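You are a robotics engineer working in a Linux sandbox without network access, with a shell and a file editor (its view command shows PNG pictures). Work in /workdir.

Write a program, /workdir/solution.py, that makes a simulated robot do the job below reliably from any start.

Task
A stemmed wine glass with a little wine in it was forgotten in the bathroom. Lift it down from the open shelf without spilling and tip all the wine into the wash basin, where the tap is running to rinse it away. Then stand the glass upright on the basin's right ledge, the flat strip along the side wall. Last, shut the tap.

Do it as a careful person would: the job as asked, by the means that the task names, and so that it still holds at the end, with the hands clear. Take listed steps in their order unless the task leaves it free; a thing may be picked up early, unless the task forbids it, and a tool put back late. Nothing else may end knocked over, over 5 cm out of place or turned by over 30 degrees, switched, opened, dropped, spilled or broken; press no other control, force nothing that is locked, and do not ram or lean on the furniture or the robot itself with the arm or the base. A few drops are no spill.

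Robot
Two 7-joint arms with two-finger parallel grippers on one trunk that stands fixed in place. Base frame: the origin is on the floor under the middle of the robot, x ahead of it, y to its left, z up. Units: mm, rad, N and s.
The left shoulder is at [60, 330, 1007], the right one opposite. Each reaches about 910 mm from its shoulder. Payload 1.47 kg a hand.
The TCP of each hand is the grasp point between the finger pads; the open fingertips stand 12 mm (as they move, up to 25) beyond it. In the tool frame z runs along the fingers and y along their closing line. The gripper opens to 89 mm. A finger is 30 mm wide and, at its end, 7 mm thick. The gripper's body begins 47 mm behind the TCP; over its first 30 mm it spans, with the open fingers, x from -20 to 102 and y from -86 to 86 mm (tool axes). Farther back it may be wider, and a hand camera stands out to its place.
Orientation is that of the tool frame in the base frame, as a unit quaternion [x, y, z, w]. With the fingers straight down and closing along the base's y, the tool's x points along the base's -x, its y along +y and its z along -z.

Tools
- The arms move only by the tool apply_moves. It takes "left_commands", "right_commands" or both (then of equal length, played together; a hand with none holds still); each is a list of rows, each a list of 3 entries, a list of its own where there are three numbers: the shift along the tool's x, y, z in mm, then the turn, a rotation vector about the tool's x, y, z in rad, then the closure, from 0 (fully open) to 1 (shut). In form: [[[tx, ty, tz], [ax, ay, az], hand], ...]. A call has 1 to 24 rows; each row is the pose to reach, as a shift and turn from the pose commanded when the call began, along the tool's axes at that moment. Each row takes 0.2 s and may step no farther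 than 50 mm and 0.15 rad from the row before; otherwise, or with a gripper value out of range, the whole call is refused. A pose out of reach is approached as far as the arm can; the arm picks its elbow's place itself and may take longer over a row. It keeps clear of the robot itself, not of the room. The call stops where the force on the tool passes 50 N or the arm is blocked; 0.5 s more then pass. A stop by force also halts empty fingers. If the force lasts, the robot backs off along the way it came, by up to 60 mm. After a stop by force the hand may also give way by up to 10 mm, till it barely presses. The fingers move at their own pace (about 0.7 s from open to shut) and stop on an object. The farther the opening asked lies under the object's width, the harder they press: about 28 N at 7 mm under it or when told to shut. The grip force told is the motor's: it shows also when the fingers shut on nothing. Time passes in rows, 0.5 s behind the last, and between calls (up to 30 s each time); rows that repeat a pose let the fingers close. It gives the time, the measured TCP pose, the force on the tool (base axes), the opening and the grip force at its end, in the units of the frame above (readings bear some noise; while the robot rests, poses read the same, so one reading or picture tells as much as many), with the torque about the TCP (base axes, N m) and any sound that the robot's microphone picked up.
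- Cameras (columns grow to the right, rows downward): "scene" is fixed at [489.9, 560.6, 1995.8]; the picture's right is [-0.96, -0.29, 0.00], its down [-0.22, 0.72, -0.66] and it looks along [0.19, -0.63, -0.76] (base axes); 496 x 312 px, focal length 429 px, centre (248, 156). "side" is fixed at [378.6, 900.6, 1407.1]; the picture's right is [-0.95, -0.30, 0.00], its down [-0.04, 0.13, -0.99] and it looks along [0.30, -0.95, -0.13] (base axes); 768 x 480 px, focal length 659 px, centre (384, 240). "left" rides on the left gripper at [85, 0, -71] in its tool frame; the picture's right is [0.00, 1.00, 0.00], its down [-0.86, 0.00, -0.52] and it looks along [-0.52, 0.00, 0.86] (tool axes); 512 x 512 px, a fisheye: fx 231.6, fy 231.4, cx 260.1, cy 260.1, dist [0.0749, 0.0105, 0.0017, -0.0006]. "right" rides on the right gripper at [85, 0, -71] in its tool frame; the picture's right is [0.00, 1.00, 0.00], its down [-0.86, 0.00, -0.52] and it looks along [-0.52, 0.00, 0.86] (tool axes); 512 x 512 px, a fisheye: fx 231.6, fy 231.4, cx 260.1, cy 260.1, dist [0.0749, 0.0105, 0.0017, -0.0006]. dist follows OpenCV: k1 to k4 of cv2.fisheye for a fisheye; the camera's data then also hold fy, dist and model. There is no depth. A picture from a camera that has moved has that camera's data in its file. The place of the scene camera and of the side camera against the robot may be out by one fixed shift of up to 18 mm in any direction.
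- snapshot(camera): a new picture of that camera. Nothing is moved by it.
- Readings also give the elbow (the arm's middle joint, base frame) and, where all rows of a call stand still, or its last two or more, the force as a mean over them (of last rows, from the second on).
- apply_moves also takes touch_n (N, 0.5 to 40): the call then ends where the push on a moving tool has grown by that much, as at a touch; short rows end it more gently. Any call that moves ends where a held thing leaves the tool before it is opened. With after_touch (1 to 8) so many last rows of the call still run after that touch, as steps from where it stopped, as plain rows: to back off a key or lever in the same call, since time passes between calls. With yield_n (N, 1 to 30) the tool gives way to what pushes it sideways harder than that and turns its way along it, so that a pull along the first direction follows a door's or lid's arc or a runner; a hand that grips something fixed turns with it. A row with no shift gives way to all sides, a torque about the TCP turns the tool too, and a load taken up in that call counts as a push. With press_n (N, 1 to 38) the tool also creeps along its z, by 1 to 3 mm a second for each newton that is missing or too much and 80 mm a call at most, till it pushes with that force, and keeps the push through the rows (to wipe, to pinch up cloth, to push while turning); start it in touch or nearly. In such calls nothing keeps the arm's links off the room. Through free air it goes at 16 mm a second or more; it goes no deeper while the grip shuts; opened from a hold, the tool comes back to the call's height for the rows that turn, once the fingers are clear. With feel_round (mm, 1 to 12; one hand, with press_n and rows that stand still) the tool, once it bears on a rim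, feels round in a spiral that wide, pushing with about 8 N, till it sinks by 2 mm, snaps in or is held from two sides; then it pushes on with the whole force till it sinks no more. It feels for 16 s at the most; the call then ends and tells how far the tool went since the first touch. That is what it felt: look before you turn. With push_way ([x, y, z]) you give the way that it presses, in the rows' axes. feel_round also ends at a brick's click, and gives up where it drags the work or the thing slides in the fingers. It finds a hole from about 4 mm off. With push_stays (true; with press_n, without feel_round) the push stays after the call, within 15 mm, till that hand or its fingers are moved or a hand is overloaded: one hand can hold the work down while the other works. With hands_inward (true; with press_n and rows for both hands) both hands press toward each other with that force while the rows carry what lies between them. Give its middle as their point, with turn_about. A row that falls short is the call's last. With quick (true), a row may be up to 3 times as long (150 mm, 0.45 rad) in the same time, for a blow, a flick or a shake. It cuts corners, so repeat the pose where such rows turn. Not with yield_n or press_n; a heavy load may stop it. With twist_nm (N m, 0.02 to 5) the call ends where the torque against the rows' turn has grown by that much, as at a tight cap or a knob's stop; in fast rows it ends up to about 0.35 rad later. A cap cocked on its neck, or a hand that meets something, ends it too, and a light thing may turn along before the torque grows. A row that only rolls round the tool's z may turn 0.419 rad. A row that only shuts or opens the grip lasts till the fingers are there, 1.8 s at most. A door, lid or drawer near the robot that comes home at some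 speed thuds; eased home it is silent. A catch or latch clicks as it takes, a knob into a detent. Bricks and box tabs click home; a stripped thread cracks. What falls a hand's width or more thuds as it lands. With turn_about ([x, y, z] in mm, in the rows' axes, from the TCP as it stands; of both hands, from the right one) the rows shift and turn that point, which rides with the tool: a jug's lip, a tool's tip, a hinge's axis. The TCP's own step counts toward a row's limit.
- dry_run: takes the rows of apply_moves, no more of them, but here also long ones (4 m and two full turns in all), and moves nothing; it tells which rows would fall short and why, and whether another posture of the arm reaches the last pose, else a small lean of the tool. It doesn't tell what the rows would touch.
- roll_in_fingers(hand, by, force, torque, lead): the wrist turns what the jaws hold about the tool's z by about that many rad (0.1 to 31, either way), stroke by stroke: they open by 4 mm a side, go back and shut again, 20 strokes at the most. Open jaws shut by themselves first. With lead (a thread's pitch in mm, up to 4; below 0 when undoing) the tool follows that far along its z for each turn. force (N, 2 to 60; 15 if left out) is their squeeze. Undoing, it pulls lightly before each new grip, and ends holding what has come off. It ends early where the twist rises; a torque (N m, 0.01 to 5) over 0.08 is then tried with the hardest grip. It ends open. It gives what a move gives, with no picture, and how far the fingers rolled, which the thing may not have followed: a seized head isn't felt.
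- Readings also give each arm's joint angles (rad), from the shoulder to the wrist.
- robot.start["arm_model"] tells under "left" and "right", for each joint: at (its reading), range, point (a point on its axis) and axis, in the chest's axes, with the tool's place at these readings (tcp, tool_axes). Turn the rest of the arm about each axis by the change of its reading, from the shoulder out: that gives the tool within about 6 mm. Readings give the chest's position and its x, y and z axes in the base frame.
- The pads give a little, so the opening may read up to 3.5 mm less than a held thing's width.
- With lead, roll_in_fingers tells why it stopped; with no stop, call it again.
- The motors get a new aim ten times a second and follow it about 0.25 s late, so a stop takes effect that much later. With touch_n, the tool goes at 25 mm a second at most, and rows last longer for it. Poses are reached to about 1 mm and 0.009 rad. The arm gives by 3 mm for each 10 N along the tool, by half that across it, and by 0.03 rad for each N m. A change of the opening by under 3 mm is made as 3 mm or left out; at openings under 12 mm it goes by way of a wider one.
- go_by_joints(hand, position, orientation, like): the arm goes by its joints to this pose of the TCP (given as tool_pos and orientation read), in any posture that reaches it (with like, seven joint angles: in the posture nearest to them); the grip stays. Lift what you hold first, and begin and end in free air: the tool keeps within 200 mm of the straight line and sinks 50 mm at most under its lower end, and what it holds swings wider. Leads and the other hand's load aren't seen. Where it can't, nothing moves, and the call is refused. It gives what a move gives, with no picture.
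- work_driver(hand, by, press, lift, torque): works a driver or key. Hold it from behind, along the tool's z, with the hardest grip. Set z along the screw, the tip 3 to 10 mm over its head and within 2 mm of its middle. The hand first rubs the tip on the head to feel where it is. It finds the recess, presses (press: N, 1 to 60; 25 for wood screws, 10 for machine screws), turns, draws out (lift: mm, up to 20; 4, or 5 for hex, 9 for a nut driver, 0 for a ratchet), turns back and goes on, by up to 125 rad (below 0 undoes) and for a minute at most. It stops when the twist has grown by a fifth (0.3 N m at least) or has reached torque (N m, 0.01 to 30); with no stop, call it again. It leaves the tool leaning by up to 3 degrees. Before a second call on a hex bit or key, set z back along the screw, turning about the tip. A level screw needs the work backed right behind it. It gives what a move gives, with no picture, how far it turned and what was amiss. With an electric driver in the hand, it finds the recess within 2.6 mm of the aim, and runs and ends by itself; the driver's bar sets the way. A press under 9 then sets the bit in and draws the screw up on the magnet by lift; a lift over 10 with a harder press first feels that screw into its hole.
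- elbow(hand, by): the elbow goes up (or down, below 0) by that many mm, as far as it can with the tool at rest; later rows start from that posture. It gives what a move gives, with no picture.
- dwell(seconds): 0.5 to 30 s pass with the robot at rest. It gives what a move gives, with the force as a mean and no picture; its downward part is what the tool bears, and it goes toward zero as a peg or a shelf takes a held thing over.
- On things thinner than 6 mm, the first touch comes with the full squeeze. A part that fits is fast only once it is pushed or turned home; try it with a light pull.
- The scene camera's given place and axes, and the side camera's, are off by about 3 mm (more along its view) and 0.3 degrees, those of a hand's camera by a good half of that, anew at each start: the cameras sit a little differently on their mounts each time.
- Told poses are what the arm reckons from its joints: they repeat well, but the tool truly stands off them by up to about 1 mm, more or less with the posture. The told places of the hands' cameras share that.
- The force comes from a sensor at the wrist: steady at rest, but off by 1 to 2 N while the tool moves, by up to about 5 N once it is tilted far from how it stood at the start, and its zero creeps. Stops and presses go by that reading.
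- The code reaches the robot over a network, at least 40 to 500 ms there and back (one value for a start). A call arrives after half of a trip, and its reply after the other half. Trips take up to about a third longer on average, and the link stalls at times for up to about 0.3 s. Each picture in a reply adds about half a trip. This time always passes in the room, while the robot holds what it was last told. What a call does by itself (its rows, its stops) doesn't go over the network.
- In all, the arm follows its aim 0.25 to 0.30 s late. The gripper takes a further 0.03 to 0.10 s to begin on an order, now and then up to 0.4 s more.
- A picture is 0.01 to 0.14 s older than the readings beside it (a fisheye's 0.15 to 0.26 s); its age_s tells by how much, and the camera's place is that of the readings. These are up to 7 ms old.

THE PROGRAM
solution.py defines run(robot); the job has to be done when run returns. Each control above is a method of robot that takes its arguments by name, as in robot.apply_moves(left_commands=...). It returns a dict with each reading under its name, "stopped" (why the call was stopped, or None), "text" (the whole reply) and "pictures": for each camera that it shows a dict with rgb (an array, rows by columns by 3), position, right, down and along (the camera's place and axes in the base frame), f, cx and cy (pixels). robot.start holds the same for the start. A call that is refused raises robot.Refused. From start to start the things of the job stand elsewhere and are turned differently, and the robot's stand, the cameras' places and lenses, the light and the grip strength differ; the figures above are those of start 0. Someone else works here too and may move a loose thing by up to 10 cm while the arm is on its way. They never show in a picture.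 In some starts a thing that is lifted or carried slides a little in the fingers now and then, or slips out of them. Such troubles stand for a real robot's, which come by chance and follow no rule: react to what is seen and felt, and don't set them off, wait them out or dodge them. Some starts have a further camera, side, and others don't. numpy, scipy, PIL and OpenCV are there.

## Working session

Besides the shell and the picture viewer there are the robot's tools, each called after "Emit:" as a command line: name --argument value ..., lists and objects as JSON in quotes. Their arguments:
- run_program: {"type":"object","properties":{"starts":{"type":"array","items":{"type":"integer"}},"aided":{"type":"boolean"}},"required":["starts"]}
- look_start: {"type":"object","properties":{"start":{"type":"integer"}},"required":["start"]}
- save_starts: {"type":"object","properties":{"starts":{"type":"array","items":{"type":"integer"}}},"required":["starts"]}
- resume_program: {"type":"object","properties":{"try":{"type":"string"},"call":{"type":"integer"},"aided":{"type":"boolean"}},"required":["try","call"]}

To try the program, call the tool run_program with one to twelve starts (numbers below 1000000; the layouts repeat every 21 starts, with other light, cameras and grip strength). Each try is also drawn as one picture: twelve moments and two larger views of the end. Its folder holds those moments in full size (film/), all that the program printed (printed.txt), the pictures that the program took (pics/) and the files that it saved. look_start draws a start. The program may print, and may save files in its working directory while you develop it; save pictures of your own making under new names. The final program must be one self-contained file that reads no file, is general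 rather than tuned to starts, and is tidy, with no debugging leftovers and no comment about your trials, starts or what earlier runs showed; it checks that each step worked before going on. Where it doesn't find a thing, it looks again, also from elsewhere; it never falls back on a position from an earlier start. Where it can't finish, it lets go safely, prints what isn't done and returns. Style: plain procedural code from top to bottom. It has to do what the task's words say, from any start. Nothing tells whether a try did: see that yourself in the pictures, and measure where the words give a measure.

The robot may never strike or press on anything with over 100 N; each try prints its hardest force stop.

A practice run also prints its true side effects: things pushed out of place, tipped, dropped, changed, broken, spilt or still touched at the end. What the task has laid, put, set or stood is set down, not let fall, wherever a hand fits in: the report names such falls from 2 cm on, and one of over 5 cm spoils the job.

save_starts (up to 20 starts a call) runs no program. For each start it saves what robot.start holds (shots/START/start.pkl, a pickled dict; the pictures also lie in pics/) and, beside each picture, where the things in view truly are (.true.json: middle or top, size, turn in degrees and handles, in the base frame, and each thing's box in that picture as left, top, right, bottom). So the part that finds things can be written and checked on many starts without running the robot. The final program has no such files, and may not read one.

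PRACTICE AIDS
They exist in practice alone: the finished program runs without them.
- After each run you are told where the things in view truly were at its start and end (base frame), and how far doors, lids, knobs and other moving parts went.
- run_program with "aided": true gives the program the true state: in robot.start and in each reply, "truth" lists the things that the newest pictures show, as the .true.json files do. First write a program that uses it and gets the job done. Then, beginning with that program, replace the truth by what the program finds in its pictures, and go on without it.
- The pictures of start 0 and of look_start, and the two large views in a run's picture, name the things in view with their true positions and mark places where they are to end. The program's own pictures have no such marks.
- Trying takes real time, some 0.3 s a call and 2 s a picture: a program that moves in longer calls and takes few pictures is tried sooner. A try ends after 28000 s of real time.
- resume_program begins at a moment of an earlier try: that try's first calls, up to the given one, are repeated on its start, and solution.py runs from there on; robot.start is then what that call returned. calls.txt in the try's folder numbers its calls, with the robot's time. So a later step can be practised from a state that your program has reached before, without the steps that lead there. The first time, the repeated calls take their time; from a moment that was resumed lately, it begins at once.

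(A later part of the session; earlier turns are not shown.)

Emit:
run_program --starts '[50634,53512,56390,59268,62146,65024,67902,70780,73658,76536,82292,88048]'

```text
start 50634: the program ran to its end; ended at 192 s after 85 calls; force stops 0; side effects: none; picture: runs/014_start50634/film.png
truly, at the start (base frame, mm): wine glass middle [825.0, 215.0, 1313.0], turned 70.0 degrees; wash basin middle [670.0, -73.0, 780.0], turned -90.0 degrees; basin's right ledge top [670.0, -388.0, 838.0], turned -90.0 degrees; basin tap middle [805.0, -84.0, 1000.0], turned to 12.0 degrees (shut 0.0, open 25.0); hair dryer cord middle [453.0, -459.0, 1115.0]; hair dryer plug middle [588.0, -437.0, 1245.0], turned -180.0 degrees; hair dryer middle [344.0, -544.0, 1425.0], turned -90.0 degrees; sensor soap dispenser middle [476.0, 380.0, 933.0], turned -90.0 degrees; toothbrush beaker middle [511.0, -415.0, 1538.0], turned -90.0 degrees; make-up mirror head middle [622.0, 480.0, 1048.0], turned to 0.0 degrees (shut 0.0, open 25.0); toothbrush middle [510.0, -415.0, 1584.0], turned -90.0 degrees; toothbrush beaker middle [575.0, -415.0, 1538.0], turned -90.0 degrees; toothbrush middle [574.0, -415.0, 1584.0], turned -90.0 degrees; make-up sponge middle [424.0, 563.0, 857.0]
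truly, at the end (base frame, mm): wine glass middle [652.0, -390.0, 940.0], turned -106.0 degrees; wash basin middle [670.0, -73.0, 780.0], turned -90.0 degrees; basin's right ledge top [670.0, -388.0, 838.0], turned -90.0 degrees; basin tap middle [802.0, -84.0, 995.0], turned to -0.0 degrees (shut 0.0, open 25.0); foam hand wash pump middle [817.0, -147.0, 1003.0], slid to -0.0 (shut 0.0, open 12.0); basin temperature ring middle [810.0, -84.0, 973.0], turned to 0.0 degrees (shut 0.0, open 90.0); foam hand wash bottle middle [825.0, -152.0, 910.0], turned -125.0 degrees; hair clip jaw middle [872.0, -216.0, 1019.0], turned to -0.0 degrees (shut 0.0, open 18.0); hair clip middle [872.0, -219.0, 1025.0], turned 0.0 degrees; hair clip jaw middle [872.0, -251.0, 1030.0], turned to -0.0 degrees (shut 0.0, open 18.0); hair clip middle [872.0, -253.0, 1038.0], turned 0.0 degrees; hair clip middle [881.0, -236.0, 1019.0], turned 0.0 degrees; cleansing puff middle [881.0, 21.0, 1049.0]; lens case right lid middle [830.0, 64.0, 1225.0], turned to -0.0 degrees (shut 0.0, open 120.0); contact lens case middle [830.0, 80.0, 1216.0], turned -90.0 degrees; furry headband middle [828.0, -339.0, 1009.0], turned -90.0 degrees
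truly, parts that move: basin tap turns from 0 (shut) to 25 (open) degrees: 12 at the start, -0 to 12 on the way, -0 at the end; make-up mirror head turns from 0 (shut) to 25 (open) degrees: 0 at the start, 0 to 0 on the way, 0 at the end; lens case left lid turns from 0 (shut) to 120 (open) degrees: -0 at the start, -0 to -0 on the way, -0 at the end; lens case right lid turns from 0 (shut) to 120 (open) degrees: -0 at the start, -0 to -0 on the way, -0 at the end; basin temperature ring turns from 0 (shut) to 90 (open) degrees: 0 at the start, 0 to 0 on the way, 0 at the end; foam hand wash pump slides from 0 (shut) to 12 (open) mm: -0 at the start, -0 to -0 on the way, -0 at the end; hair clip jaw turns from 0 (shut) to 18 (open) degrees: -0 at the start, -0 to -0 on the way, -0 at the end; hair clip jaw turns from 0 (shut) to 18 (open) degrees: -0 at the start, -0 to -0 on the way, -0 at the end
All done.

start 53512: the program ran to its end; ended at 164 s after 82 calls; force stops 0; side effects: none; picture: runs/014_start53512/film.png
truly, at the start (base frame, mm): wine glass middle [888.0, 331.0, 1313.0], turned -65.0 degrees; wash basin middle [720.0, 27.0, 780.0], turned -90.0 degrees; basin's right ledge top [720.0, -288.0, 838.0], turned -90.0 degrees; basin tap middle [855.0, 16.0, 1000.0], turned to 12.0 degrees (shut 0.0, open 25.0); hair dryer cord middle [503.0, -359.0, 1115.0]; hair dryer middle [394.0, -444.0, 1425.0], turned -90.0 degrees; hair dryer plug middle [638.0, -337.0, 1245.0], turned -180.0 degrees; toothbrush beaker middle [561.0, -315.0, 1538.0], turned -90.0 degrees; sensor soap dispenser middle [526.0, 480.0, 933.0], turned -90.0 degrees; toothbrush middle [560.0, -315.0, 1584.0], turned -90.0 degrees; toothbrush beaker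 middle [625.0, -315.0, 1538.0], turned -90.0 degrees; toothbrush middle [624.0, -315.0, 1584.0], turned -90.0 degrees
truly, at the end (base frame, mm): wine glass middle [697.0, -287.0, 940.0], turned 113.0 degrees; wash basin middle [720.0, 27.0, 780.0], turned -90.0 degrees; basin's right ledge top [720.0, -288.0, 838.0], turned -90.0 degrees; basin tap middle [852.0, 16.0, 995.0], turned to -0.0 degrees (shut 0.0, open 25.0); basin temperature ring middle [860.0, 16.0, 973.0], turned to 0.0 degrees (shut 0.0, open 90.0); foam hand wash pump middle [867.0, -47.0, 1003.0], slid to -0.0 (shut 0.0, open 12.0); lens case right lid middle [880.0, 164.0, 1225.0], turned to -0.0 degrees (shut 0.0, open 120.0); contact lens case middle [880.0, 180.0, 1216.0], turned -90.0 degrees; cleansing puff middle [931.0, 121.0, 1049.0]; lens case left lid middle [880.0, 196.0, 1225.0], turned to -0.0 degrees (shut 0.0, open 120.0); hair roller middle [927.0, 162.0, 1026.0], turned -90.0 degrees; foam hand wash bottle middle [875.0, -52.0, 910.0], turned -125.0 degrees; hair clip jaw middle [922.0, -116.0, 1019.0], turned to -0.0 degrees (shut 0.0, open 18.0); hair clip middle [922.0, -119.0, 1025.0], turned 0.0 degrees; hair clip jaw middle [922.0, -151.0, 1030.0], turned to -0.0 degrees (shut 0.0, open 18.0); hair clip middle [931.0, -136.0, 1019.0], turned 0.0 degrees
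truly, parts that move: basin tap turns from 0 (shut) to 25 (open) degrees: 12 at the start, -0 to 12 on the way, -0 at the end; basin temperature ring turns from 0 (shut) to 90 (open) degrees: 0 at the start, 0 to 0 on the way, 0 at the end; lens case right lid turns from 0 (shut) to 120 (open) degrees: -0 at the start, -0 to -0 on the way, -0 at the end; foam hand wash pump slides from 0 (shut) to 12 (open) mm: -0 at the start, -0 to -0 on the way, -0 at the end; lens case left lid turns from 0 (shut) to 120 (open) degrees: -0 at the start, -0 to -0 on the way, -0 at the end; make-up mirror head turns from 0 (shut) to 25 (open) degrees: 0 at the start, 0 to 0 on the way, 0 at the end; fluted glass door turns from 0 (shut) to 88 (open) degrees: 0 at the start, 0 to 0 on the way, 0 at the end; hair dryer switch slides from 0 (shut) to 16 (open) mm: -0 at the start, -0 to -0 on the way, -0 at the end
All done.

start 56390: the program ran to its end; ended at 172 s after 86 calls; force stops 0; side effects: none; picture: runs/014_start56390/film.png
truly, at the start (base frame, mm): wine glass middle [837.0, 225.0, 1313.0], turned -125.0 degrees; wash basin middle [670.0, -73.0, 780.0], turned -90.0 degrees; basin's right ledge top [670.0, -388.0, 838.0], turned -90.0 degrees; basin tap middle [805.0, -84.0, 1000.0], turned to 12.0 degrees (shut 0.0, open 25.0); hair dryer cord middle [453.0, -459.0, 1115.0]; hair dryer plug middle [588.0, -437.0, 1245.0], turned -180.0 degrees; hair dryer middle [344.0, -544.0, 1425.0], turned -90.0 degrees; sensor soap dispenser middle [476.0, 380.0, 933.0], turned -90.0 degrees; toothbrush beaker middle [511.0, -415.0, 1538.0], turned -90.0 degrees; make-up mirror head middle [622.0, 480.0, 1048.0], turned to 0.0 degrees (shut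 0.0, open 25.0); toothbrush middle [510.0, -415.0, 1584.0], turned -90.0 degrees; toothbrush beaker middle [575.0, -415.0, 1538.0], turned -90.0 degrees; toothbrush middle [574.0, -415.0, 1584.0], turned -90.0 degrees; make-up sponge middle [424.0, 563.0, 857.0]
truly, at the end (base frame, mm): wine glass middle [653.0, -387.0, 940.0], turned 41.0 degrees; wash basin middle [670.0, -73.0, 780.0], turned -90.0 degrees; basin's right ledge top [670.0, -388.0, 838.0], turned -90.0 degrees; basin tap middle [802.0, -84.0, 995.0], turned to -0.0 degrees (shut 0.0, open 25.0); basin temperature ring middle [810.0, -84.0, 973.0], turned to 0.0 degrees (shut 0.0, open 90.0); foam hand wash pump middle [817.0, -147.0, 1003.0], slid to -0.0 (shut 0.0, open 12.0); lens case right lid middle [830.0, 64.0, 1225.0], turned to -0.0 degrees (shut 0.0, open 120.0); contact lens case middle [830.0, 80.0, 1216.0], turned -90.0 degrees; cleansing puff middle [881.0, 21.0, 1049.0]; lens case left lid middle [830.0, 96.0, 1225.0], turned to -0.0 degrees (shut 0.0, open 120.0); hair roller middle [877.0, 62.0, 1026.0], turned -90.0 degrees; foam hand wash bottle middle [825.0, -152.0, 910.0], turned -125.0 degrees; hair clip jaw middle [872.0, -216.0, 1019.0], turned to -0.0 degrees (shut 0.0, open 18.0); hair clip middle [872.0, -219.0, 1025.0], turned 0.0 degrees; hair clip jaw middle [872.0, -251.0, 1030.0], turned to -0.0 degrees (shut 0.0, open 18.0); hair clip middle [881.0, -236.0, 1019.0], turned 0.0 degrees
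truly, parts that move: basin tap turns from 0 (shut) to 25 (open) degrees: 12 at the start, -0 to 12 on the way, -0 at the end; make-up mirror head turns from 0 (shut) to 25 (open) degrees: 0 at the start, 0 to 0 on the way, 0 at the end; lens case left lid turns from 0 (shut) to 120 (open) degrees: -0 at the start, -0 to -0 on the way, -0 at the end; lens case right lid turns from 0 (shut) to 120 (open) degrees: -0 at the start, -0 to -0 on the way, -0 at the end; basin temperature ring turns from 0 (shut) to 90 (open) degrees: 0 at the start, 0 to 0 on the way, 0 at the end; foam hand wash pump slides from 0 (shut) to 12 (open) mm: -0 at the start, -0 to -0 on the way, -0 at the end; hair clip jaw turns from 0 (shut) to 18 (open) degrees: -0 at the start, -0 to -0 on the way, -0 at the end; hair clip jaw turns from 0 (shut) to 18 (open) degrees: -0 at the start, -0 to -0 on the way, -0 at the end
All done.

start 59268: the program ran to its end; ended at 154 s after 81 calls; force stops 0; side effects: none; picture: runs/014_start59268/film.png
truly, at the start (base frame, mm): wine glass middle [829.0, 209.0, 1313.0], turned -146.0 degrees; wash basin middle [670.0, -73.0, 780.0], turned -90.0 degrees; basin's right ledge top [670.0, -388.0, 838.0], turned -90.0 degrees; basin tap middle [805.0, -84.0, 1000.0], turned to 12.0 degrees (shut 0.0, open 25.0); hair dryer cord middle [453.0, -459.0, 1115.0]; hair dryer plug middle [588.0, -437.0, 1245.0], turned -180.0 degrees; make-up mirror head middle [622.0, 480.0, 1048.0], turned to 0.0 degrees (shut 0.0, open 25.0); sensor soap dispenser middle [476.0, 380.0, 933.0], turned -90.0 degrees; hair dryer middle [344.0, -544.0, 1425.0], turned -90.0 degrees; toothbrush beaker middle [511.0, -415.0, 1538.0], turned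 -90.0 degrees; toothbrush beaker middle [575.0, -415.0, 1538.0], turned -90.0 degrees; sponge middle [560.0, 235.0, 854.0]; make-up mirror light button middle [589.0, 473.0, 855.0], slid to -0.0 (shut 0.0, open 2.0); make-up sponge middle [424.0, 563.0, 857.0]; make-up mirror middle [620.0, 480.0, 938.0], turned -78.0 degrees
truly, at the end (base frame, mm): wine glass middle [651.0, -386.0, 940.0], turned 38.0 degrees; wash basin middle [670.0, -73.0, 780.0], turned -90.0 degrees; basin's right ledge top [670.0, -388.0, 838.0], turned -90.0 degrees; basin tap middle [802.0, -84.0, 995.0], turned to -0.0 degrees (shut 0.0, open 25.0); foam hand wash pump middle [817.0, -147.0, 1003.0], slid to -0.0 (shut 0.0, open 12.0); basin temperature ring middle [810.0, -84.0, 973.0], turned to 0.0 degrees (shut 0.0, open 90.0); foam hand wash bottle middle [825.0, -152.0, 910.0], turned -125.0 degrees; hair clip jaw middle [872.0, -216.0, 1019.0], turned to -0.0 degrees (shut 0.0, open 18.0); hair clip middle [872.0, -219.0, 1025.0], turned 0.0 degrees; hair clip jaw middle [872.0, -251.0, 1030.0], turned to -0.0 degrees (shut 0.0, open 18.0); hair clip middle [872.0, -253.0, 1038.0], turned 0.0 degrees; hair clip jaw middle [881.0, -233.0, 1013.0], turned to -0.0 degrees (shut 0.0, open 18.0); hair clip middle [881.0, -236.0, 1019.0], turned 0.0 degrees; cleansing puff middle [881.0, 21.0, 1049.0]; lens case right lid middle [830.0, 64.0, 1225.0], turned to -0.0 degrees (shut 0.0, open 120.0); contact lens case middle [830.0, 80.0, 1216.0], turned -90.0 degrees
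truly, parts that move: basin tap turns from 0 (shut) to 25 (open) degrees: 12 at the start, -0 to 12 on the way, -0 at the end; make-up mirror head turns from 0 (shut) to 25 (open) degrees: 0 at the start, 0 to 0 on the way, 0 at the end; make-up mirror light button slides from 0 (shut) to 2 (open) mm: -0 at the start, -0 to -0 on the way, -0 at the end; lens case left lid turns from 0 (shut) to 120 (open) degrees: -0 at the start, -0 to -0 on the way, -0 at the end; lens case right lid turns from 0 (shut) to 120 (open) degrees: -0 at the start, -0 to -0 on the way, -0 at the end; basin temperature ring turns from 0 (shut) to 90 (open) degrees: 0 at the start, 0 to 0 on the way, 0 at the end; foam hand wash pump slides from 0 (shut) to 12 (open) mm: -0 at the start, -0 to -0 on the way, -0 at the end; vanity door turns from 0 (shut) to 100 (open) degrees: 0 at the start, 0 to 0 on the way, 0 at the end
All done.

start 62146: the program ran to its end; ended at 164 s after 82 calls; force stops 0; side effects: none; picture: runs/014_start62146/film.png
truly, at the start (base frame, mm): wine glass middle [827.0, 177.0, 1313.0], turned -15.0 degrees; wash basin middle [670.0, -123.0, 780.0], turned -90.0 degrees; basin's right ledge top [670.0, -438.0, 838.0], turned -90.0 degrees; basin tap middle [805.0, -134.0, 1000.0], turned to 12.0 degrees (shut 0.0, open 25.0); hair dryer cord middle [453.0, -509.0, 1115.0]; hair dryer plug middle [588.0, -487.0, 1245.0], turned -180.0 degrees; sensor soap dispenser middle [476.0, 330.0, 933.0], turned -90.0 degrees; make-up mirror head middle [622.0, 430.0, 1048.0], turned to 0.0 degrees (shut 0.0, open 25.0); hair dryer middle [344.0, -594.0, 1425.0], turned -90.0 degrees; toothbrush beaker middle [511.0, -465.0, 1538.0],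 turned -90.0 degrees; toothbrush middle [510.0, -465.0, 1584.0], turned -90.0 degrees; toothbrush beaker middle [575.0, -465.0, 1538.0], turned -90.0 degrees; make-up sponge middle [424.0, 513.0, 857.0]; toothbrush middle [574.0, -465.0, 1584.0], turned -90.0 degrees
truly, at the end (base frame, mm): wine glass middle [647.0, -438.0, 940.0], turned 146.0 degrees; wash basin middle [670.0, -123.0, 780.0], turned -90.0 degrees; basin's right ledge top [670.0, -438.0, 838.0], turned -90.0 degrees; basin tap middle [802.0, -134.0, 995.0], turned to -0.0 degrees (shut 0.0, open 25.0); basin temperature ring middle [810.0, -134.0, 973.0], turned to 0.0 degrees (shut 0.0, open 90.0); foam hand wash pump middle [817.0, -197.0, 1003.0], slid to -0.0 (shut 0.0, open 12.0); lens case right lid middle [830.0, 14.0, 1225.0], turned to -0.0 degrees (shut 0.0, open 120.0); contact lens case middle [830.0, 30.0, 1216.0], turned -90.0 degrees; cleansing puff middle [881.0, -29.0, 1049.0]; lens case left lid middle [830.0, 46.0, 1225.0], turned to -0.0 degrees (shut 0.0, open 120.0); hair roller middle [877.0, 12.0, 1026.0], turned -90.0 degrees; foam hand wash bottle middle [825.0, -202.0, 910.0], turned -125.0 degrees; hair clip jaw middle [872.0, -266.0, 1019.0], turned to -0.0 degrees (shut 0.0, open 18.0); hair clip middle [872.0, -269.0, 1025.0], turned 0.0 degrees; make-up mirror head middle [622.0, 430.0, 1048.0], turned to 0.0 degrees (shut 0.0, open 25.0); hair clip jaw middle [872.0, -301.0, 1030.0], turned to -0.0 degrees (shut 0.0, open 18.0)
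truly, parts that move: basin tap turns from 0 (shut) to 25 (open) degrees: 12 at the start, -0 to 12 on the way, -0 at the end; make-up mirror head turns from 0 (shut) to 25 (open) degrees: 0 at the start, 0 to 0 on the way, 0 at the end; make-up mirror light button slides from 0 (shut) to 2 (open) mm: -0 at the start, -0 to -0 on the way, -0 at the end; lens case left lid turns from 0 (shut) to 120 (open) degrees: -0 at the start, -0 to -0 on the way, -0 at the end; lens case right lid turns from 0 (shut) to 120 (open) degrees: -0 at the start, -0 to -0 on the way, -0 at the end; basin temperature ring turns from 0 (shut) to 90 (open) degrees: 0 at the start, 0 to 0 on the way, 0 at the end; foam hand wash pump slides from 0 (shut) to 12 (open) mm: -0 at the start, -0 to -0 on the way, -0 at the end; hair clip jaw turns from 0 (shut) to 18 (open) degrees: -0 at the start, -0 to -0 on the way, -0 at the end
All done.

start 65024: the program ran to its end; ended at 178 s after 83 calls; force stops 0; side effects: none; picture: runs/014_start65024/film.png
truly, at the start (base frame, mm): wine glass middle [846.0, 231.0, 1313.0], turned 161.0 degrees; wash basin middle [670.0, -73.0, 780.0], turned -90.0 degrees; basin's right ledge top [670.0, -388.0, 838.0], turned -90.0 degrees; basin tap middle [805.0, -84.0, 1000.0], turned to 12.0 degrees (shut 0.0, open 25.0); hair dryer cord middle [453.0, -459.0, 1115.0]; hair dryer plug middle [588.0, -437.0, 1245.0], turned -180.0 degrees; hair dryer middle [344.0, -544.0, 1425.0], turned -90.0 degrees; sensor soap dispenser middle [476.0, 380.0, 933.0], turned -90.0 degrees; toothbrush beaker middle [511.0, -415.0, 1538.0], turned -90.0 degrees; make-up mirror head middle [622.0, 480.0, 1048.0], turned to 0.0 degrees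 (shut 0.0, open 25.0); toothbrush middle [510.0, -415.0, 1584.0], turned -90.0 degrees; toothbrush beaker middle [575.0, -415.0, 1538.0], turned -90.0 degrees; toothbrush middle [574.0, -415.0, 1584.0], turned -90.0 degrees; make-up sponge middle [424.0, 563.0, 857.0]
truly, at the end (base frame, mm): wine glass middle [651.0, -388.0, 940.0], turned -23.0 degrees; wash basin middle [670.0, -73.0, 780.0], turned -90.0 degrees; basin's right ledge top [670.0, -388.0, 838.0], turned -90.0 degrees; basin tap middle [802.0, -84.0, 995.0], turned to -0.0 degrees (shut 0.0, open 25.0); foam hand wash pump middle [817.0, -147.0, 1003.0], slid to -0.0 (shut 0.0, open 12.0); basin temperature ring middle [810.0, -84.0, 973.0], turned to 0.0 degrees (shut 0.0, open 90.0); foam hand wash bottle middle [825.0, -152.0, 910.0], turned -125.0 degrees; hair clip jaw middle [872.0, -216.0, 1019.0], turned to -0.0 degrees (shut 0.0, open 18.0); hair clip middle [872.0, -219.0, 1025.0], turned 0.0 degrees; hair clip jaw middle [872.0, -251.0, 1030.0], turned to -0.0 degrees (shut 0.0, open 18.0); hair clip middle [872.0, -253.0, 1038.0], turned 0.0 degrees; hair clip middle [881.0, -236.0, 1019.0], turned 0.0 degrees; cleansing puff middle [881.0, 21.0, 1049.0]; lens case right lid middle [830.0, 64.0, 1225.0], turned to -0.0 degrees (shut 0.0, open 120.0); contact lens case middle [830.0, 80.0, 1216.0], turned -90.0 degrees; furry headband middle [828.0, -339.0, 1009.0], turned -90.0 degrees
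truly, parts that move: basin tap turns from 0 (shut) to 25 (open) degrees: 12 at the start, -0 to 12 on the way, -0 at the end; make-up mirror head turns from 0 (shut) to 25 (open) degrees: 0 at the start, 0 to 0 on the way, 0 at the end; lens case left lid turns from 0 (shut) to 120 (open) degrees: -0 at the start, -0 to -0 on the way, -0 at the end; lens case right lid turns from 0 (shut) to 120 (open) degrees: -0 at the start, -0 to -0 on the way, -0 at the end; basin temperature ring turns from 0 (shut) to 90 (open) degrees: 0 at the start, 0 to 0 on the way, 0 at the end; foam hand wash pump slides from 0 (shut) to 12 (open) mm: -0 at the start, -0 to -0 on the way, -0 at the end; hair clip jaw turns from 0 (shut) to 18 (open) degrees: -0 at the start, -0 to -0 on the way, -0 at the end; hair clip jaw turns from 0 (shut) to 18 (open) degrees: -0 at the start, -0 to -0 on the way, -0 at the end
All done.

start 67902: the program ran to its end; ended at 167 s after 84 calls; force stops 0; side effects: none; picture: runs/014_start67902/film.png
truly, at the start (base frame, mm): wine glass middle [819.0, 286.0, 1313.0], turned 0.0 degrees; wash basin middle [670.0, -23.0, 780.0], turned -90.0 degrees; basin's right ledge top [670.0, -338.0, 838.0], turned -90.0 degrees; basin tap middle [805.0, -34.0, 1000.0], turned to 12.0 degrees (shut 0.0, open 25.0); hair dryer cord middle [453.0, -409.0, 1115.0]; hair dryer plug middle [588.0, -387.0, 1245.0], turned -180.0 degrees; hair dryer middle [344.0, -494.0, 1425.0], turned -90.0 degrees; sensor soap dispenser middle [476.0, 430.0, 933.0], turned -90.0 degrees; toothbrush beaker middle [511.0, -365.0, 1538.0], turned -90.0 degrees; toothbrush middle [510.0, -365.0, 1584.0], turned -90.0 degrees; toothbrush beaker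 middle [575.0, -365.0, 1538.0], turned -90.0 degrees; make-up mirror head middle [622.0, 530.0, 1048.0], turned to 0.0 degrees (shut 0.0, open 25.0); toothbrush middle [574.0, -365.0, 1584.0], turned -90.0 degrees; comb middle [328.0, -594.0, 1560.0], turned -90.0 degrees; sponge middle [560.0, 285.0, 854.0]; toothbrush beaker middle [653.0, -365.0, 1538.0], turned -90.0 degrees
truly, at the end (base frame, mm): wine glass middle [649.0, -333.0, 940.0], turned 178.0 degrees; wash basin middle [670.0, -23.0, 780.0], turned -90.0 degrees; basin's right ledge top [670.0, -338.0, 838.0], turned -90.0 degrees; basin tap middle [802.0, -34.0, 995.0], turned to -0.0 degrees (shut 0.0, open 25.0); foam hand wash pump middle [817.0, -97.0, 1003.0], slid to -0.0 (shut 0.0, open 12.0); basin temperature ring middle [810.0, -34.0, 973.0], turned to 0.0 degrees (shut 0.0, open 90.0); hand cream tube middle [827.0, -110.0, 1273.0], turned -77.0 degrees; foam hand wash bottle middle [825.0, -102.0, 910.0], turned -125.0 degrees; hair clip jaw middle [872.0, -166.0, 1019.0], turned to -0.0 degrees (shut 0.0, open 18.0); hair clip middle [872.0, -169.0, 1025.0], turned 0.0 degrees; hair clip jaw middle [872.0, -201.0, 1030.0], turned to -0.0 degrees (shut 0.0, open 18.0); hair clip middle [872.0, -203.0, 1038.0], turned 0.0 degrees; hair clip middle [881.0, -186.0, 1019.0], turned 0.0 degrees; cleansing puff middle [881.0, 71.0, 1049.0]; lens case right lid middle [830.0, 114.0, 1225.0], turned to -0.0 degrees (shut 0.0, open 120.0); contact lens case middle [830.0, 130.0, 1216.0], turned -90.0 degrees
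truly, parts that move: basin tap turns from 0 (shut) to 25 (open) degrees: 12 at the start, -0 to 12 on the way, -0 at the end; make-up mirror head turns from 0 (shut) to 25 (open) degrees: 0 at the start, 0 to 0 on the way, 0 at the end; lens case left lid turns from 0 (shut) to 120 (open) degrees: -0 at the start, -0 to -0 on the way, -0 at the end; lens case right lid turns from 0 (shut) to 120 (open) degrees: -0 at the start, -0 to -0 on the way, -0 at the end; basin temperature ring turns from 0 (shut) to 90 (open) degrees: 0 at the start, 0 to 0 on the way, 0 at the end; foam hand wash pump slides from 0 (shut) to 12 (open) mm: -0 at the start, -0 to -0 on the way, -0 at the end; hair clip jaw turns from 0 (shut) to 18 (open) degrees: -0 at the start, -0 to -0 on the way, -0 at the end; hair clip jaw turns from 0 (shut) to 18 (open) degrees: -0 at the start, -0 to -0 on the way, -0 at the end
All done.

start 70780: the program ran to its end; ended at 195 s after 85 calls; force stops 0; side effects: none; picture: runs/014_start70780/film.png
truly, at the start (base frame, mm): wine glass middle [854.0, 190.0, 1313.0], turned -151.0 degrees; wash basin middle [670.0, -123.0, 780.0], turned -90.0 degrees; basin's right ledge top [670.0, -438.0, 838.0], turned -90.0 degrees; basin tap middle [805.0, -134.0, 1000.0], turned to 12.0 degrees (shut 0.0, open 25.0); hair dryer cord middle [453.0, -509.0, 1115.0]; hair dryer plug middle [588.0, -487.0, 1245.0], turned -180.0 degrees; sensor soap dispenser middle [476.0, 330.0, 933.0], turned -90.0 degrees; make-up mirror head middle [622.0, 430.0, 1048.0], turned to 0.0 degrees (shut 0.0, open 25.0); hair dryer middle [344.0, -594.0, 1425.0], turned -90.0 degrees; toothbrush beaker middle [511.0, -465.0, 1538.0], turned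 -90.0 degrees; toothbrush middle [510.0, -465.0, 1584.0], turned -90.0 degrees; toothbrush beaker middle [575.0, -465.0, 1538.0], turned -90.0 degrees; make-up sponge middle [424.0, 513.0, 857.0]; toothbrush middle [574.0, -465.0, 1584.0], turned -90.0 degrees
truly, at the end (base frame, mm): wine glass middle [652.0, -437.0, 940.0], turned 40.0 degrees; wash basin middle [670.0, -123.0, 780.0], turned -90.0 degrees; basin's right ledge top [670.0, -438.0, 838.0], turned -90.0 degrees; basin tap middle [802.0, -134.0, 995.0], turned to -0.0 degrees (shut 0.0, open 25.0); basin temperature ring middle [810.0, -134.0, 973.0], turned to 0.0 degrees (shut 0.0, open 90.0); foam hand wash pump middle [817.0, -197.0, 1003.0], slid to -0.0 (shut 0.0, open 12.0); lens case right lid middle [830.0, 14.0, 1225.0], turned to -0.0 degrees (shut 0.0, open 120.0); contact lens case middle [830.0, 30.0, 1216.0], turned -90.0 degrees; cleansing puff middle [881.0, -29.0, 1049.0]; lens case left lid middle [830.0, 46.0, 1225.0], turned to -0.0 degrees (shut 0.0, open 120.0); hair roller middle [877.0, 12.0, 1026.0], turned -90.0 degrees; foam hand wash bottle middle [825.0, -202.0, 910.0], turned -125.0 degrees; hair clip jaw middle [872.0, -266.0, 1019.0], turned to -0.0 degrees (shut 0.0, open 18.0); hair clip middle [872.0, -269.0, 1025.0], turned 0.0 degrees; make-up mirror head middle [622.0, 430.0, 1048.0], turned to 0.0 degrees (shut 0.0, open 25.0); hair clip jaw middle [872.0, -301.0, 1030.0], turned to -0.0 degrees (shut 0.0, open 18.0)
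truly, parts that move: basin tap turns from 0 (shut) to 25 (open) degrees: 12 at the start, -0 to 12 on the way, -0 at the end; make-up mirror head turns from 0 (shut) to 25 (open) degrees: 0 at the start, 0 to 0 on the way, 0 at the end; make-up mirror light button slides from 0 (shut) to 2 (open) mm: -0 at the start, -0 to -0 on the way, -0 at the end; lens case left lid turns from 0 (shut) to 120 (open) degrees: -0 at the start, -0 to -0 on the way, -0 at the end; lens case right lid turns from 0 (shut) to 120 (open) degrees: -0 at the start, -0 to -0 on the way, -0 at the end; basin temperature ring turns from 0 (shut) to 90 (open) degrees: 0 at the start, 0 to 0 on the way, 0 at the end; foam hand wash pump slides from 0 (shut) to 12 (open) mm: -0 at the start, -0 to -0 on the way, -0 at the end; hair clip jaw turns from 0 (shut) to 18 (open) degrees: -0 at the start, -0 to -0 on the way, -0 at the end
All done.

start 73658: the program ran to its end; ended at 176 s after 82 calls; force stops 0; side effects: none; picture: runs/014_start73658/film.png
truly, at the start (base frame, mm): wine glass middle [840.0, 172.0, 1313.0], turned -94.0 degrees; wash basin middle [670.0, -123.0, 780.0], turned -90.0 degrees; basin's right ledge top [670.0, -438.0, 838.0], turned -90.0 degrees; basin tap middle [805.0, -134.0, 1000.0], turned to 12.0 degrees (shut 0.0, open 25.0); hair dryer cord middle [453.0, -509.0, 1115.0]; make-up mirror head middle [622.0, 430.0, 1048.0], turned to 0.0 degrees (shut 0.0, open 25.0); sensor soap dispenser middle [476.0, 330.0, 933.0], turned -90.0 degrees; hair dryer plug middle [588.0, -487.0, 1245.0], turned -180.0 degrees; hair dryer middle [344.0, -594.0, 1425.0], turned -90.0 degrees; toothbrush beaker middle [511.0, -465.0, 1538.0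], turned -90.0 degrees; toothbrush middle [510.0, -465.0, 1584.0], turned -90.0 degrees; toothbrush beaker middle [575.0, -465.0, 1538.0], turned -90.0 degrees; make-up sponge middle [424.0, 513.0, 857.0]; make-up mirror light button middle [589.0, 423.0, 855.0], slid to -0.0 (shut 0.0, open 2.0); sponge middle [560.0, 185.0, 854.0]; make-up mirror middle [620.0, 430.0, 938.0], turned -78.0 degrees
truly, at the end (base frame, mm): wine glass middle [655.0, -441.0, 940.0], turned 69.0 degrees; wash basin middle [670.0, -123.0, 780.0], turned -90.0 degrees; basin's right ledge top [670.0, -438.0, 838.0], turned -90.0 degrees; basin tap middle [802.0, -134.0, 995.0], turned to -0.0 degrees (shut 0.0, open 25.0); basin temperature ring middle [810.0, -134.0, 973.0], turned to 0.0 degrees (shut 0.0, open 90.0); foam hand wash pump middle [817.0, -197.0, 1003.0], slid to -0.0 (shut 0.0, open 12.0); lens case right lid middle [830.0, 14.0, 1225.0], turned to -0.0 degrees (shut 0.0, open 120.0); contact lens case middle [830.0, 30.0, 1216.0], turned -90.0 degrees; cleansing puff middle [881.0, -29.0, 1049.0]; lens case left lid middle [830.0, 46.0, 1225.0], turned to -0.0 degrees (shut 0.0, open 120.0); hair roller middle [877.0, 12.0, 1026.0], turned -90.0 degrees; foam hand wash bottle middle [825.0, -202.0, 910.0], turned -125.0 degrees; hair clip jaw middle [872.0, -266.0, 1019.0], turned to -0.0 degrees (shut 0.0, open 18.0); hair clip middle [872.0, -269.0, 1025.0], turned 0.0 degrees; make-up mirror head middle [622.0, 430.0, 1048.0], turned to 0.0 degrees (shut 0.0, open 25.0); hair clip jaw middle [872.0, -301.0, 1030.0], turned to -0.0 degrees (shut 0.0, open 18.0)
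truly, parts that move: basin tap turns from 0 (shut) to 25 (open) degrees: 12 at the start, -0 to 12 on the way, -0 at the end; make-up mirror head turns from 0 (shut) to 25 (open) degrees: 0 at the start, 0 to 0 on the way, 0 at the end; make-up mirror light button slides from 0 (shut) to 2 (open) mm: -0 at the start, -0 to -0 on the way, -0 at the end; lens case left lid turns from 0 (shut) to 120 (open) degrees: -0 at the start, -0 to -0 on the way, -0 at the end; lens case right lid turns from 0 (shut) to 120 (open) degrees: -0 at the start, -0 to -0 on the way, -0 at the end; basin temperature ring turns from 0 (shut) to 90 (open) degrees: 0 at the start, 0 to 0 on the way, 0 at the end; foam hand wash pump slides from 0 (shut) to 12 (open) mm: -0 at the start, -0 to -0 on the way, -0 at the end; vanity door turns from 0 (shut) to 100 (open) degrees: 0 at the start, 0 to 0 on the way, 0 at the end
All done.

start 76536: the program ran to its end; ended at 180 s after 81 calls; force stops 0; side effects: none; picture: runs/014_start76536/film.png
truly, at the start (base frame, mm): wine glass middle [852.0, 180.0, 1313.0], turned -52.0 degrees; wash basin middle [670.0, -123.0, 780.0], turned -90.0 degrees; basin's right ledge top [670.0, -438.0, 838.0], turned -90.0 degrees; basin tap middle [805.0, -134.0, 1000.0], turned to 12.0 degrees (shut 0.0, open 25.0); hair dryer cord middle [453.0, -509.0, 1115.0]; make-up mirror head middle [622.0, 430.0, 1048.0], turned to 0.0 degrees (shut 0.0, open 25.0); sensor soap dispenser middle [476.0, 330.0, 933.0], turned -90.0 degrees; hair dryer plug middle [588.0, -487.0, 1245.0], turned -180.0 degrees; hair dryer middle [344.0, -594.0, 1425.0], turned -90.0 degrees; toothbrush beaker middle [511.0, -465.0, 1538.0],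 turned -90.0 degrees; toothbrush middle [510.0, -465.0, 1584.0], turned -90.0 degrees; toothbrush beaker middle [575.0, -465.0, 1538.0], turned -90.0 degrees; make-up sponge middle [424.0, 513.0, 857.0]; make-up mirror light button middle [589.0, 423.0, 855.0], slid to -0.0 (shut 0.0, open 2.0); sponge middle [560.0, 185.0, 854.0]; make-up mirror middle [620.0, 430.0, 938.0], turned -78.0 degrees
truly, at the end (base frame, mm): wine glass middle [652.0, -437.0, 940.0], turned 111.0 degrees; wash basin middle [670.0, -123.0, 780.0], turned -90.0 degrees; basin's right ledge top [670.0, -438.0, 838.0], turned -90.0 degrees; basin tap middle [802.0, -134.0, 995.0], turned to -0.0 degrees (shut 0.0, open 25.0); basin temperature ring middle [810.0, -134.0, 973.0], turned to 0.0 degrees (shut 0.0, open 90.0); foam hand wash pump middle [817.0, -197.0, 1003.0], slid to -0.0 (shut 0.0, open 12.0); lens case right lid middle [830.0, 14.0, 1225.0], turned to -0.0 degrees (shut 0.0, open 120.0); contact lens case middle [830.0, 30.0, 1216.0], turned -90.0 degrees; cleansing puff middle [881.0, -29.0, 1049.0]; lens case left lid middle [830.0, 46.0, 1225.0], turned to -0.0 degrees (shut 0.0, open 120.0); hair roller middle [877.0, 12.0, 1026.0], turned -90.0 degrees; foam hand wash bottle middle [825.0, -202.0, 910.0], turned -125.0 degrees; hair clip jaw middle [872.0, -266.0, 1019.0], turned to -0.0 degrees (shut 0.0, open 18.0); hair clip middle [872.0, -269.0, 1025.0], turned 0.0 degrees; make-up mirror head middle [622.0, 430.0, 1048.0], turned to 0.0 degrees (shut 0.0, open 25.0); hair clip jaw middle [872.0, -301.0, 1030.0], turned to -0.0 degrees (shut 0.0, open 18.0)
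truly, parts that move: basin tap turns from 0 (shut) to 25 (open) degrees: 12 at the start, -0 to 12 on the way, -0 at the end; make-up mirror head turns from 0 (shut) to 25 (open) degrees: 0 at the start, 0 to 0 on the way, 0 at the end; make-up mirror light button slides from 0 (shut) to 2 (open) mm: -0 at the start, -0 to -0 on the way, -0 at the end; lens case left lid turns from 0 (shut) to 120 (open) degrees: -0 at the start, -0 to -0 on the way, -0 at the end; lens case right lid turns from 0 (shut) to 120 (open) degrees: -0 at the start, -0 to -0 on the way, -0 at the end; basin temperature ring turns from 0 (shut) to 90 (open) degrees: 0 at the start, 0 to 0 on the way, 0 at the end; foam hand wash pump slides from 0 (shut) to 12 (open) mm: -0 at the start, -0 to -0 on the way, -0 at the end; hair clip jaw turns from 0 (shut) to 18 (open) degrees: -0 at the start, -0 to -0 on the way, -0 at the end
All done.

start 82292: the program ran to its end; ended at 108 s after 57 calls; force stops 0; side effects: none; picture: runs/014_start82292/film.png
truly, at the start (base frame, mm): wine glass middle [699.0, -572.0, 1313.0], turned 103.0 degrees; wash basin middle [387.0, -632.0, 780.0], turned -135.0 degrees; basin's right ledge top [164.0, -854.0, 838.0], turned -135.0 degrees; basin tap middle [475.0, -735.0, 1000.0], turned to 12.0 degrees (shut 0.0, open 25.0); hair dryer plug middle [71.0, -831.0, 1245.0], turned 135.0 degrees; hair dryer cord middle [-40.0, -751.0, 1115.0]; sliding mirror middle [367.0, -804.0, 1492.0], slid to 0.0 (shut 0.0, open 310.0); furry headband middle [311.0, -931.0, 1009.0], turned -135.0 degrees; toothbrush beaker middle [78.0, -806.0, 1538.0], turned -135.0 degrees; toothbrush beaker middle [133.0, -861.0, 1538.0], turned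 -135.0 degrees; toothbrush beaker middle [33.0, -761.0, 1538.0], turned -135.0 degrees; foam hand wash pump middle [439.0, -788.0, 1003.0], slid to -0.0 (shut 0.0, open 12.0); hair clip middle [426.0, -878.0, 1025.0], turned -45.0 degrees; toothbrush middle [77.0, -805.0, 1584.0], turned -135.0 degrees; toothbrush middle [32.0, -760.0, 1584.0], turned -135.0 degrees; electric toothbrush middle [133.0, -861.0, 1623.0], turned 135.0 degrees
truly, at the end (base frame, mm): wine glass middle [153.0, -836.0, 940.0], turned 33.0 degrees; wash basin middle [387.0, -632.0, 780.0], turned -135.0 degrees; basin's right ledge top [164.0, -854.0, 838.0], turned -135.0 degrees; basin tap middle [472.0, -733.0, 995.0], turned to -0.0 degrees (shut 0.0, open 25.0); basin temperature ring middle [478.0, -738.0, 973.0], turned to 0.0 degrees (shut 0.0, open 90.0); foam hand wash pump middle [439.0, -788.0, 1003.0], slid to -0.0 (shut 0.0, open 12.0); lens case right lid middle [597.0, -648.0, 1225.0], turned to -0.0 degrees (shut 0.0, open 120.0); contact lens case middle [608.0, -636.0, 1216.0], turned -135.0 degrees; cleansing puff middle [602.0, -715.0, 1049.0]; lens case left lid middle [619.0, -625.0, 1225.0], turned to -0.0 degrees (shut 0.0, open 120.0); hair roller middle [629.0, -682.0, 1026.0], turned -135.0 degrees; foam hand wash bottle middle [441.0, -797.0, 910.0], turned -170.0 degrees; hair clip jaw middle [428.0, -876.0, 1019.0], turned to -0.0 degrees (shut 0.0, open 18.0); hair clip middle [426.0, -878.0, 1025.0], turned -45.0 degrees; hair clip jaw middle [404.0, -900.0, 1030.0], turned to -0.0 degrees (shut 0.0, open 18.0); hair clip middle [421.0, -896.0, 1019.0], turned -45.0 degrees
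truly, parts that move: basin tap turns from 0 (shut) to 25 (open) degrees: 12 at the start, -0 to 12 on the way, -0 at the end; sliding mirror slides from 0 (shut) to 310 (open) mm: 0 at the start, 0 to 0 on the way, 0 at the end; foam hand wash pump slides from 0 (shut) to 12 (open) mm: -0 at the start, -0 to -0 on the way, -0 at the end; lens case right lid turns from 0 (shut) to 120 (open) degrees: -0 at the start, -0 to -0 on the way, -0 at the end; basin temperature ring turns from 0 (shut) to 90 (open) degrees: 0 at the start, 0 to 0 on the way, 0 at the end; lens case left lid turns from 0 (shut) to 120 (open) degrees: -0 at the start, -0 to -0 on the way, -0 at the end; make-up mirror head turns from 0 (shut) to 25 (open) degrees: 0 at the start, 0 to 0 on the way, 0 at the end; fluted glass door turns from 0 (shut) to 88 (open) degrees: 0 at the start, 0 to 0 on the way, 0 at the end
All done.

start 88048: the program ran to its end; ended at 160 s after 82 calls; force stops 0; side effects: none; picture: runs/014_start88048/film.png
truly, at the start (base frame, mm): wine glass middle [882.0, 319.0, 1313.0], turned -96.0 degrees; wash basin middle [720.0, 27.0, 780.0], turned -90.0 degrees; basin's right ledge top [720.0, -288.0, 838.0], turned -90.0 degrees; basin tap middle [855.0, 16.0, 1000.0], turned to 12.0 degrees (shut 0.0, open 25.0); hair dryer cord middle [503.0, -359.0, 1115.0]; hair dryer middle [394.0, -444.0, 1425.0], turned -90.0 degrees; hair dryer plug middle [638.0, -337.0, 1245.0], turned -180.0 degrees; toothbrush beaker middle [561.0, -315.0, 1538.0], turned -90.0 degrees; sensor soap dispenser middle [526.0, 480.0, 933.0], turned -90.0 degrees; comb middle [378.0, -544.0, 1560.0], turned -90.0 degrees; toothbrush middle [560.0, -315.0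, 1584.0], turned -90.0 degrees; toothbrush beaker middle [625.0, -315.0, 1538.0], turned -90.0 degrees; toothbrush middle [624.0, -315.0, 1584.0], turned -90.0 degrees
truly, at the end (base frame, mm): wine glass middle [698.0, -291.0, 940.0], turned 77.0 degrees; wash basin middle [720.0, 27.0, 780.0], turned -90.0 degrees; basin's right ledge top [720.0, -288.0, 838.0], turned -90.0 degrees; basin tap middle [852.0, 16.0, 995.0], turned to -0.0 degrees (shut 0.0, open 25.0); basin temperature ring middle [860.0, 16.0, 973.0], turned to 0.0 degrees (shut 0.0, open 90.0); foam hand wash pump middle [867.0, -47.0, 1003.0], slid to -0.0 (shut 0.0, open 12.0); lens case right lid middle [880.0, 164.0, 1225.0], turned to -0.0 degrees (shut 0.0, open 120.0); cleansing puff middle [931.0, 121.0, 1049.0]; contact lens case middle [880.0, 180.0, 1216.0], turned -90.0 degrees; lens case left lid middle [880.0, 196.0, 1225.0], turned to -0.0 degrees (shut 0.0, open 120.0); hair roller middle [927.0, 162.0, 1026.0], turned -90.0 degrees; foam hand wash bottle middle [875.0, -52.0, 910.0], turned -125.0 degrees; hair clip jaw middle [922.0, -116.0, 1019.0], turned to -0.0 degrees (shut 0.0, open 18.0); hair clip middle [922.0, -119.0, 1025.0], turned 0.0 degrees; hair clip jaw middle [922.0, -151.0, 1030.0], turned to -0.0 degrees (shut 0.0, open 18.0); hair clip middle [931.0, -136.0, 1019.0], turned 0.0 degrees
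truly, parts that move: basin tap turns from 0 (shut) to 25 (open) degrees: 12 at the start, -0 to 12 on the way, -0 at the end; basin temperature ring turns from 0 (shut) to 90 (open) degrees: 0 at the start, 0 to 0 on the way, 0 at the end; foam hand wash pump slides from 0 (shut) to 12 (open) mm: -0 at the start, -0 to -0 on the way, -0 at the end; vanity door turns from 0 (shut) to 100 (open) degrees: 0 at the start, 0 to 0 on the way, 0 at the end; lens case right lid turns from 0 (shut) to 120 (open) degrees: -0 at the start, -0 to -0 on the way, -0 at the end; lens case left lid turns from 0 (shut) to 120 (open) degrees: -0 at the start, -0 to -0 on the way, -0 at the end; make-up mirror head turns from 0 (shut) to 25 (open) degrees: 0 at the start, 0 to 0 on the way, 0 at the end; fluted glass door turns from 0 (shut) to 88 (open) degrees: 0 at the start, 0 to 0 on the way, 0 at the end
All done.
```

```bash
cd /workdir; md5sum solution.py final_v1.py; wc -l solution.py; ls runs | tail -30; ls runs/014_start50634 2>/dev/null
```

```text
f0f31dd0c703b87dd0a1dbfc0ade5b6b  solution.py
f0f31dd0c703b87dd0a1dbfc0ade5b6b  final_v1.py
788 solution.py
009_start27
009_start29
009_start30
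009_start31
009_start32
009_start33
009_start34
009_start36
009_start37
009_start41
010_start1008
010_start1009
010_start1010
010_start1022
011_start26
011_start34
012_start2
013_start26
014_start50634
014_start53512
014_start56390
014_start59268
014_start62146
014_start65024
014_start67902
014_start70780
014_start73658
014_start76536
014_start82292
014_start88048
calls.txt
film
film.png
pics
printed.txt
solution.py
```

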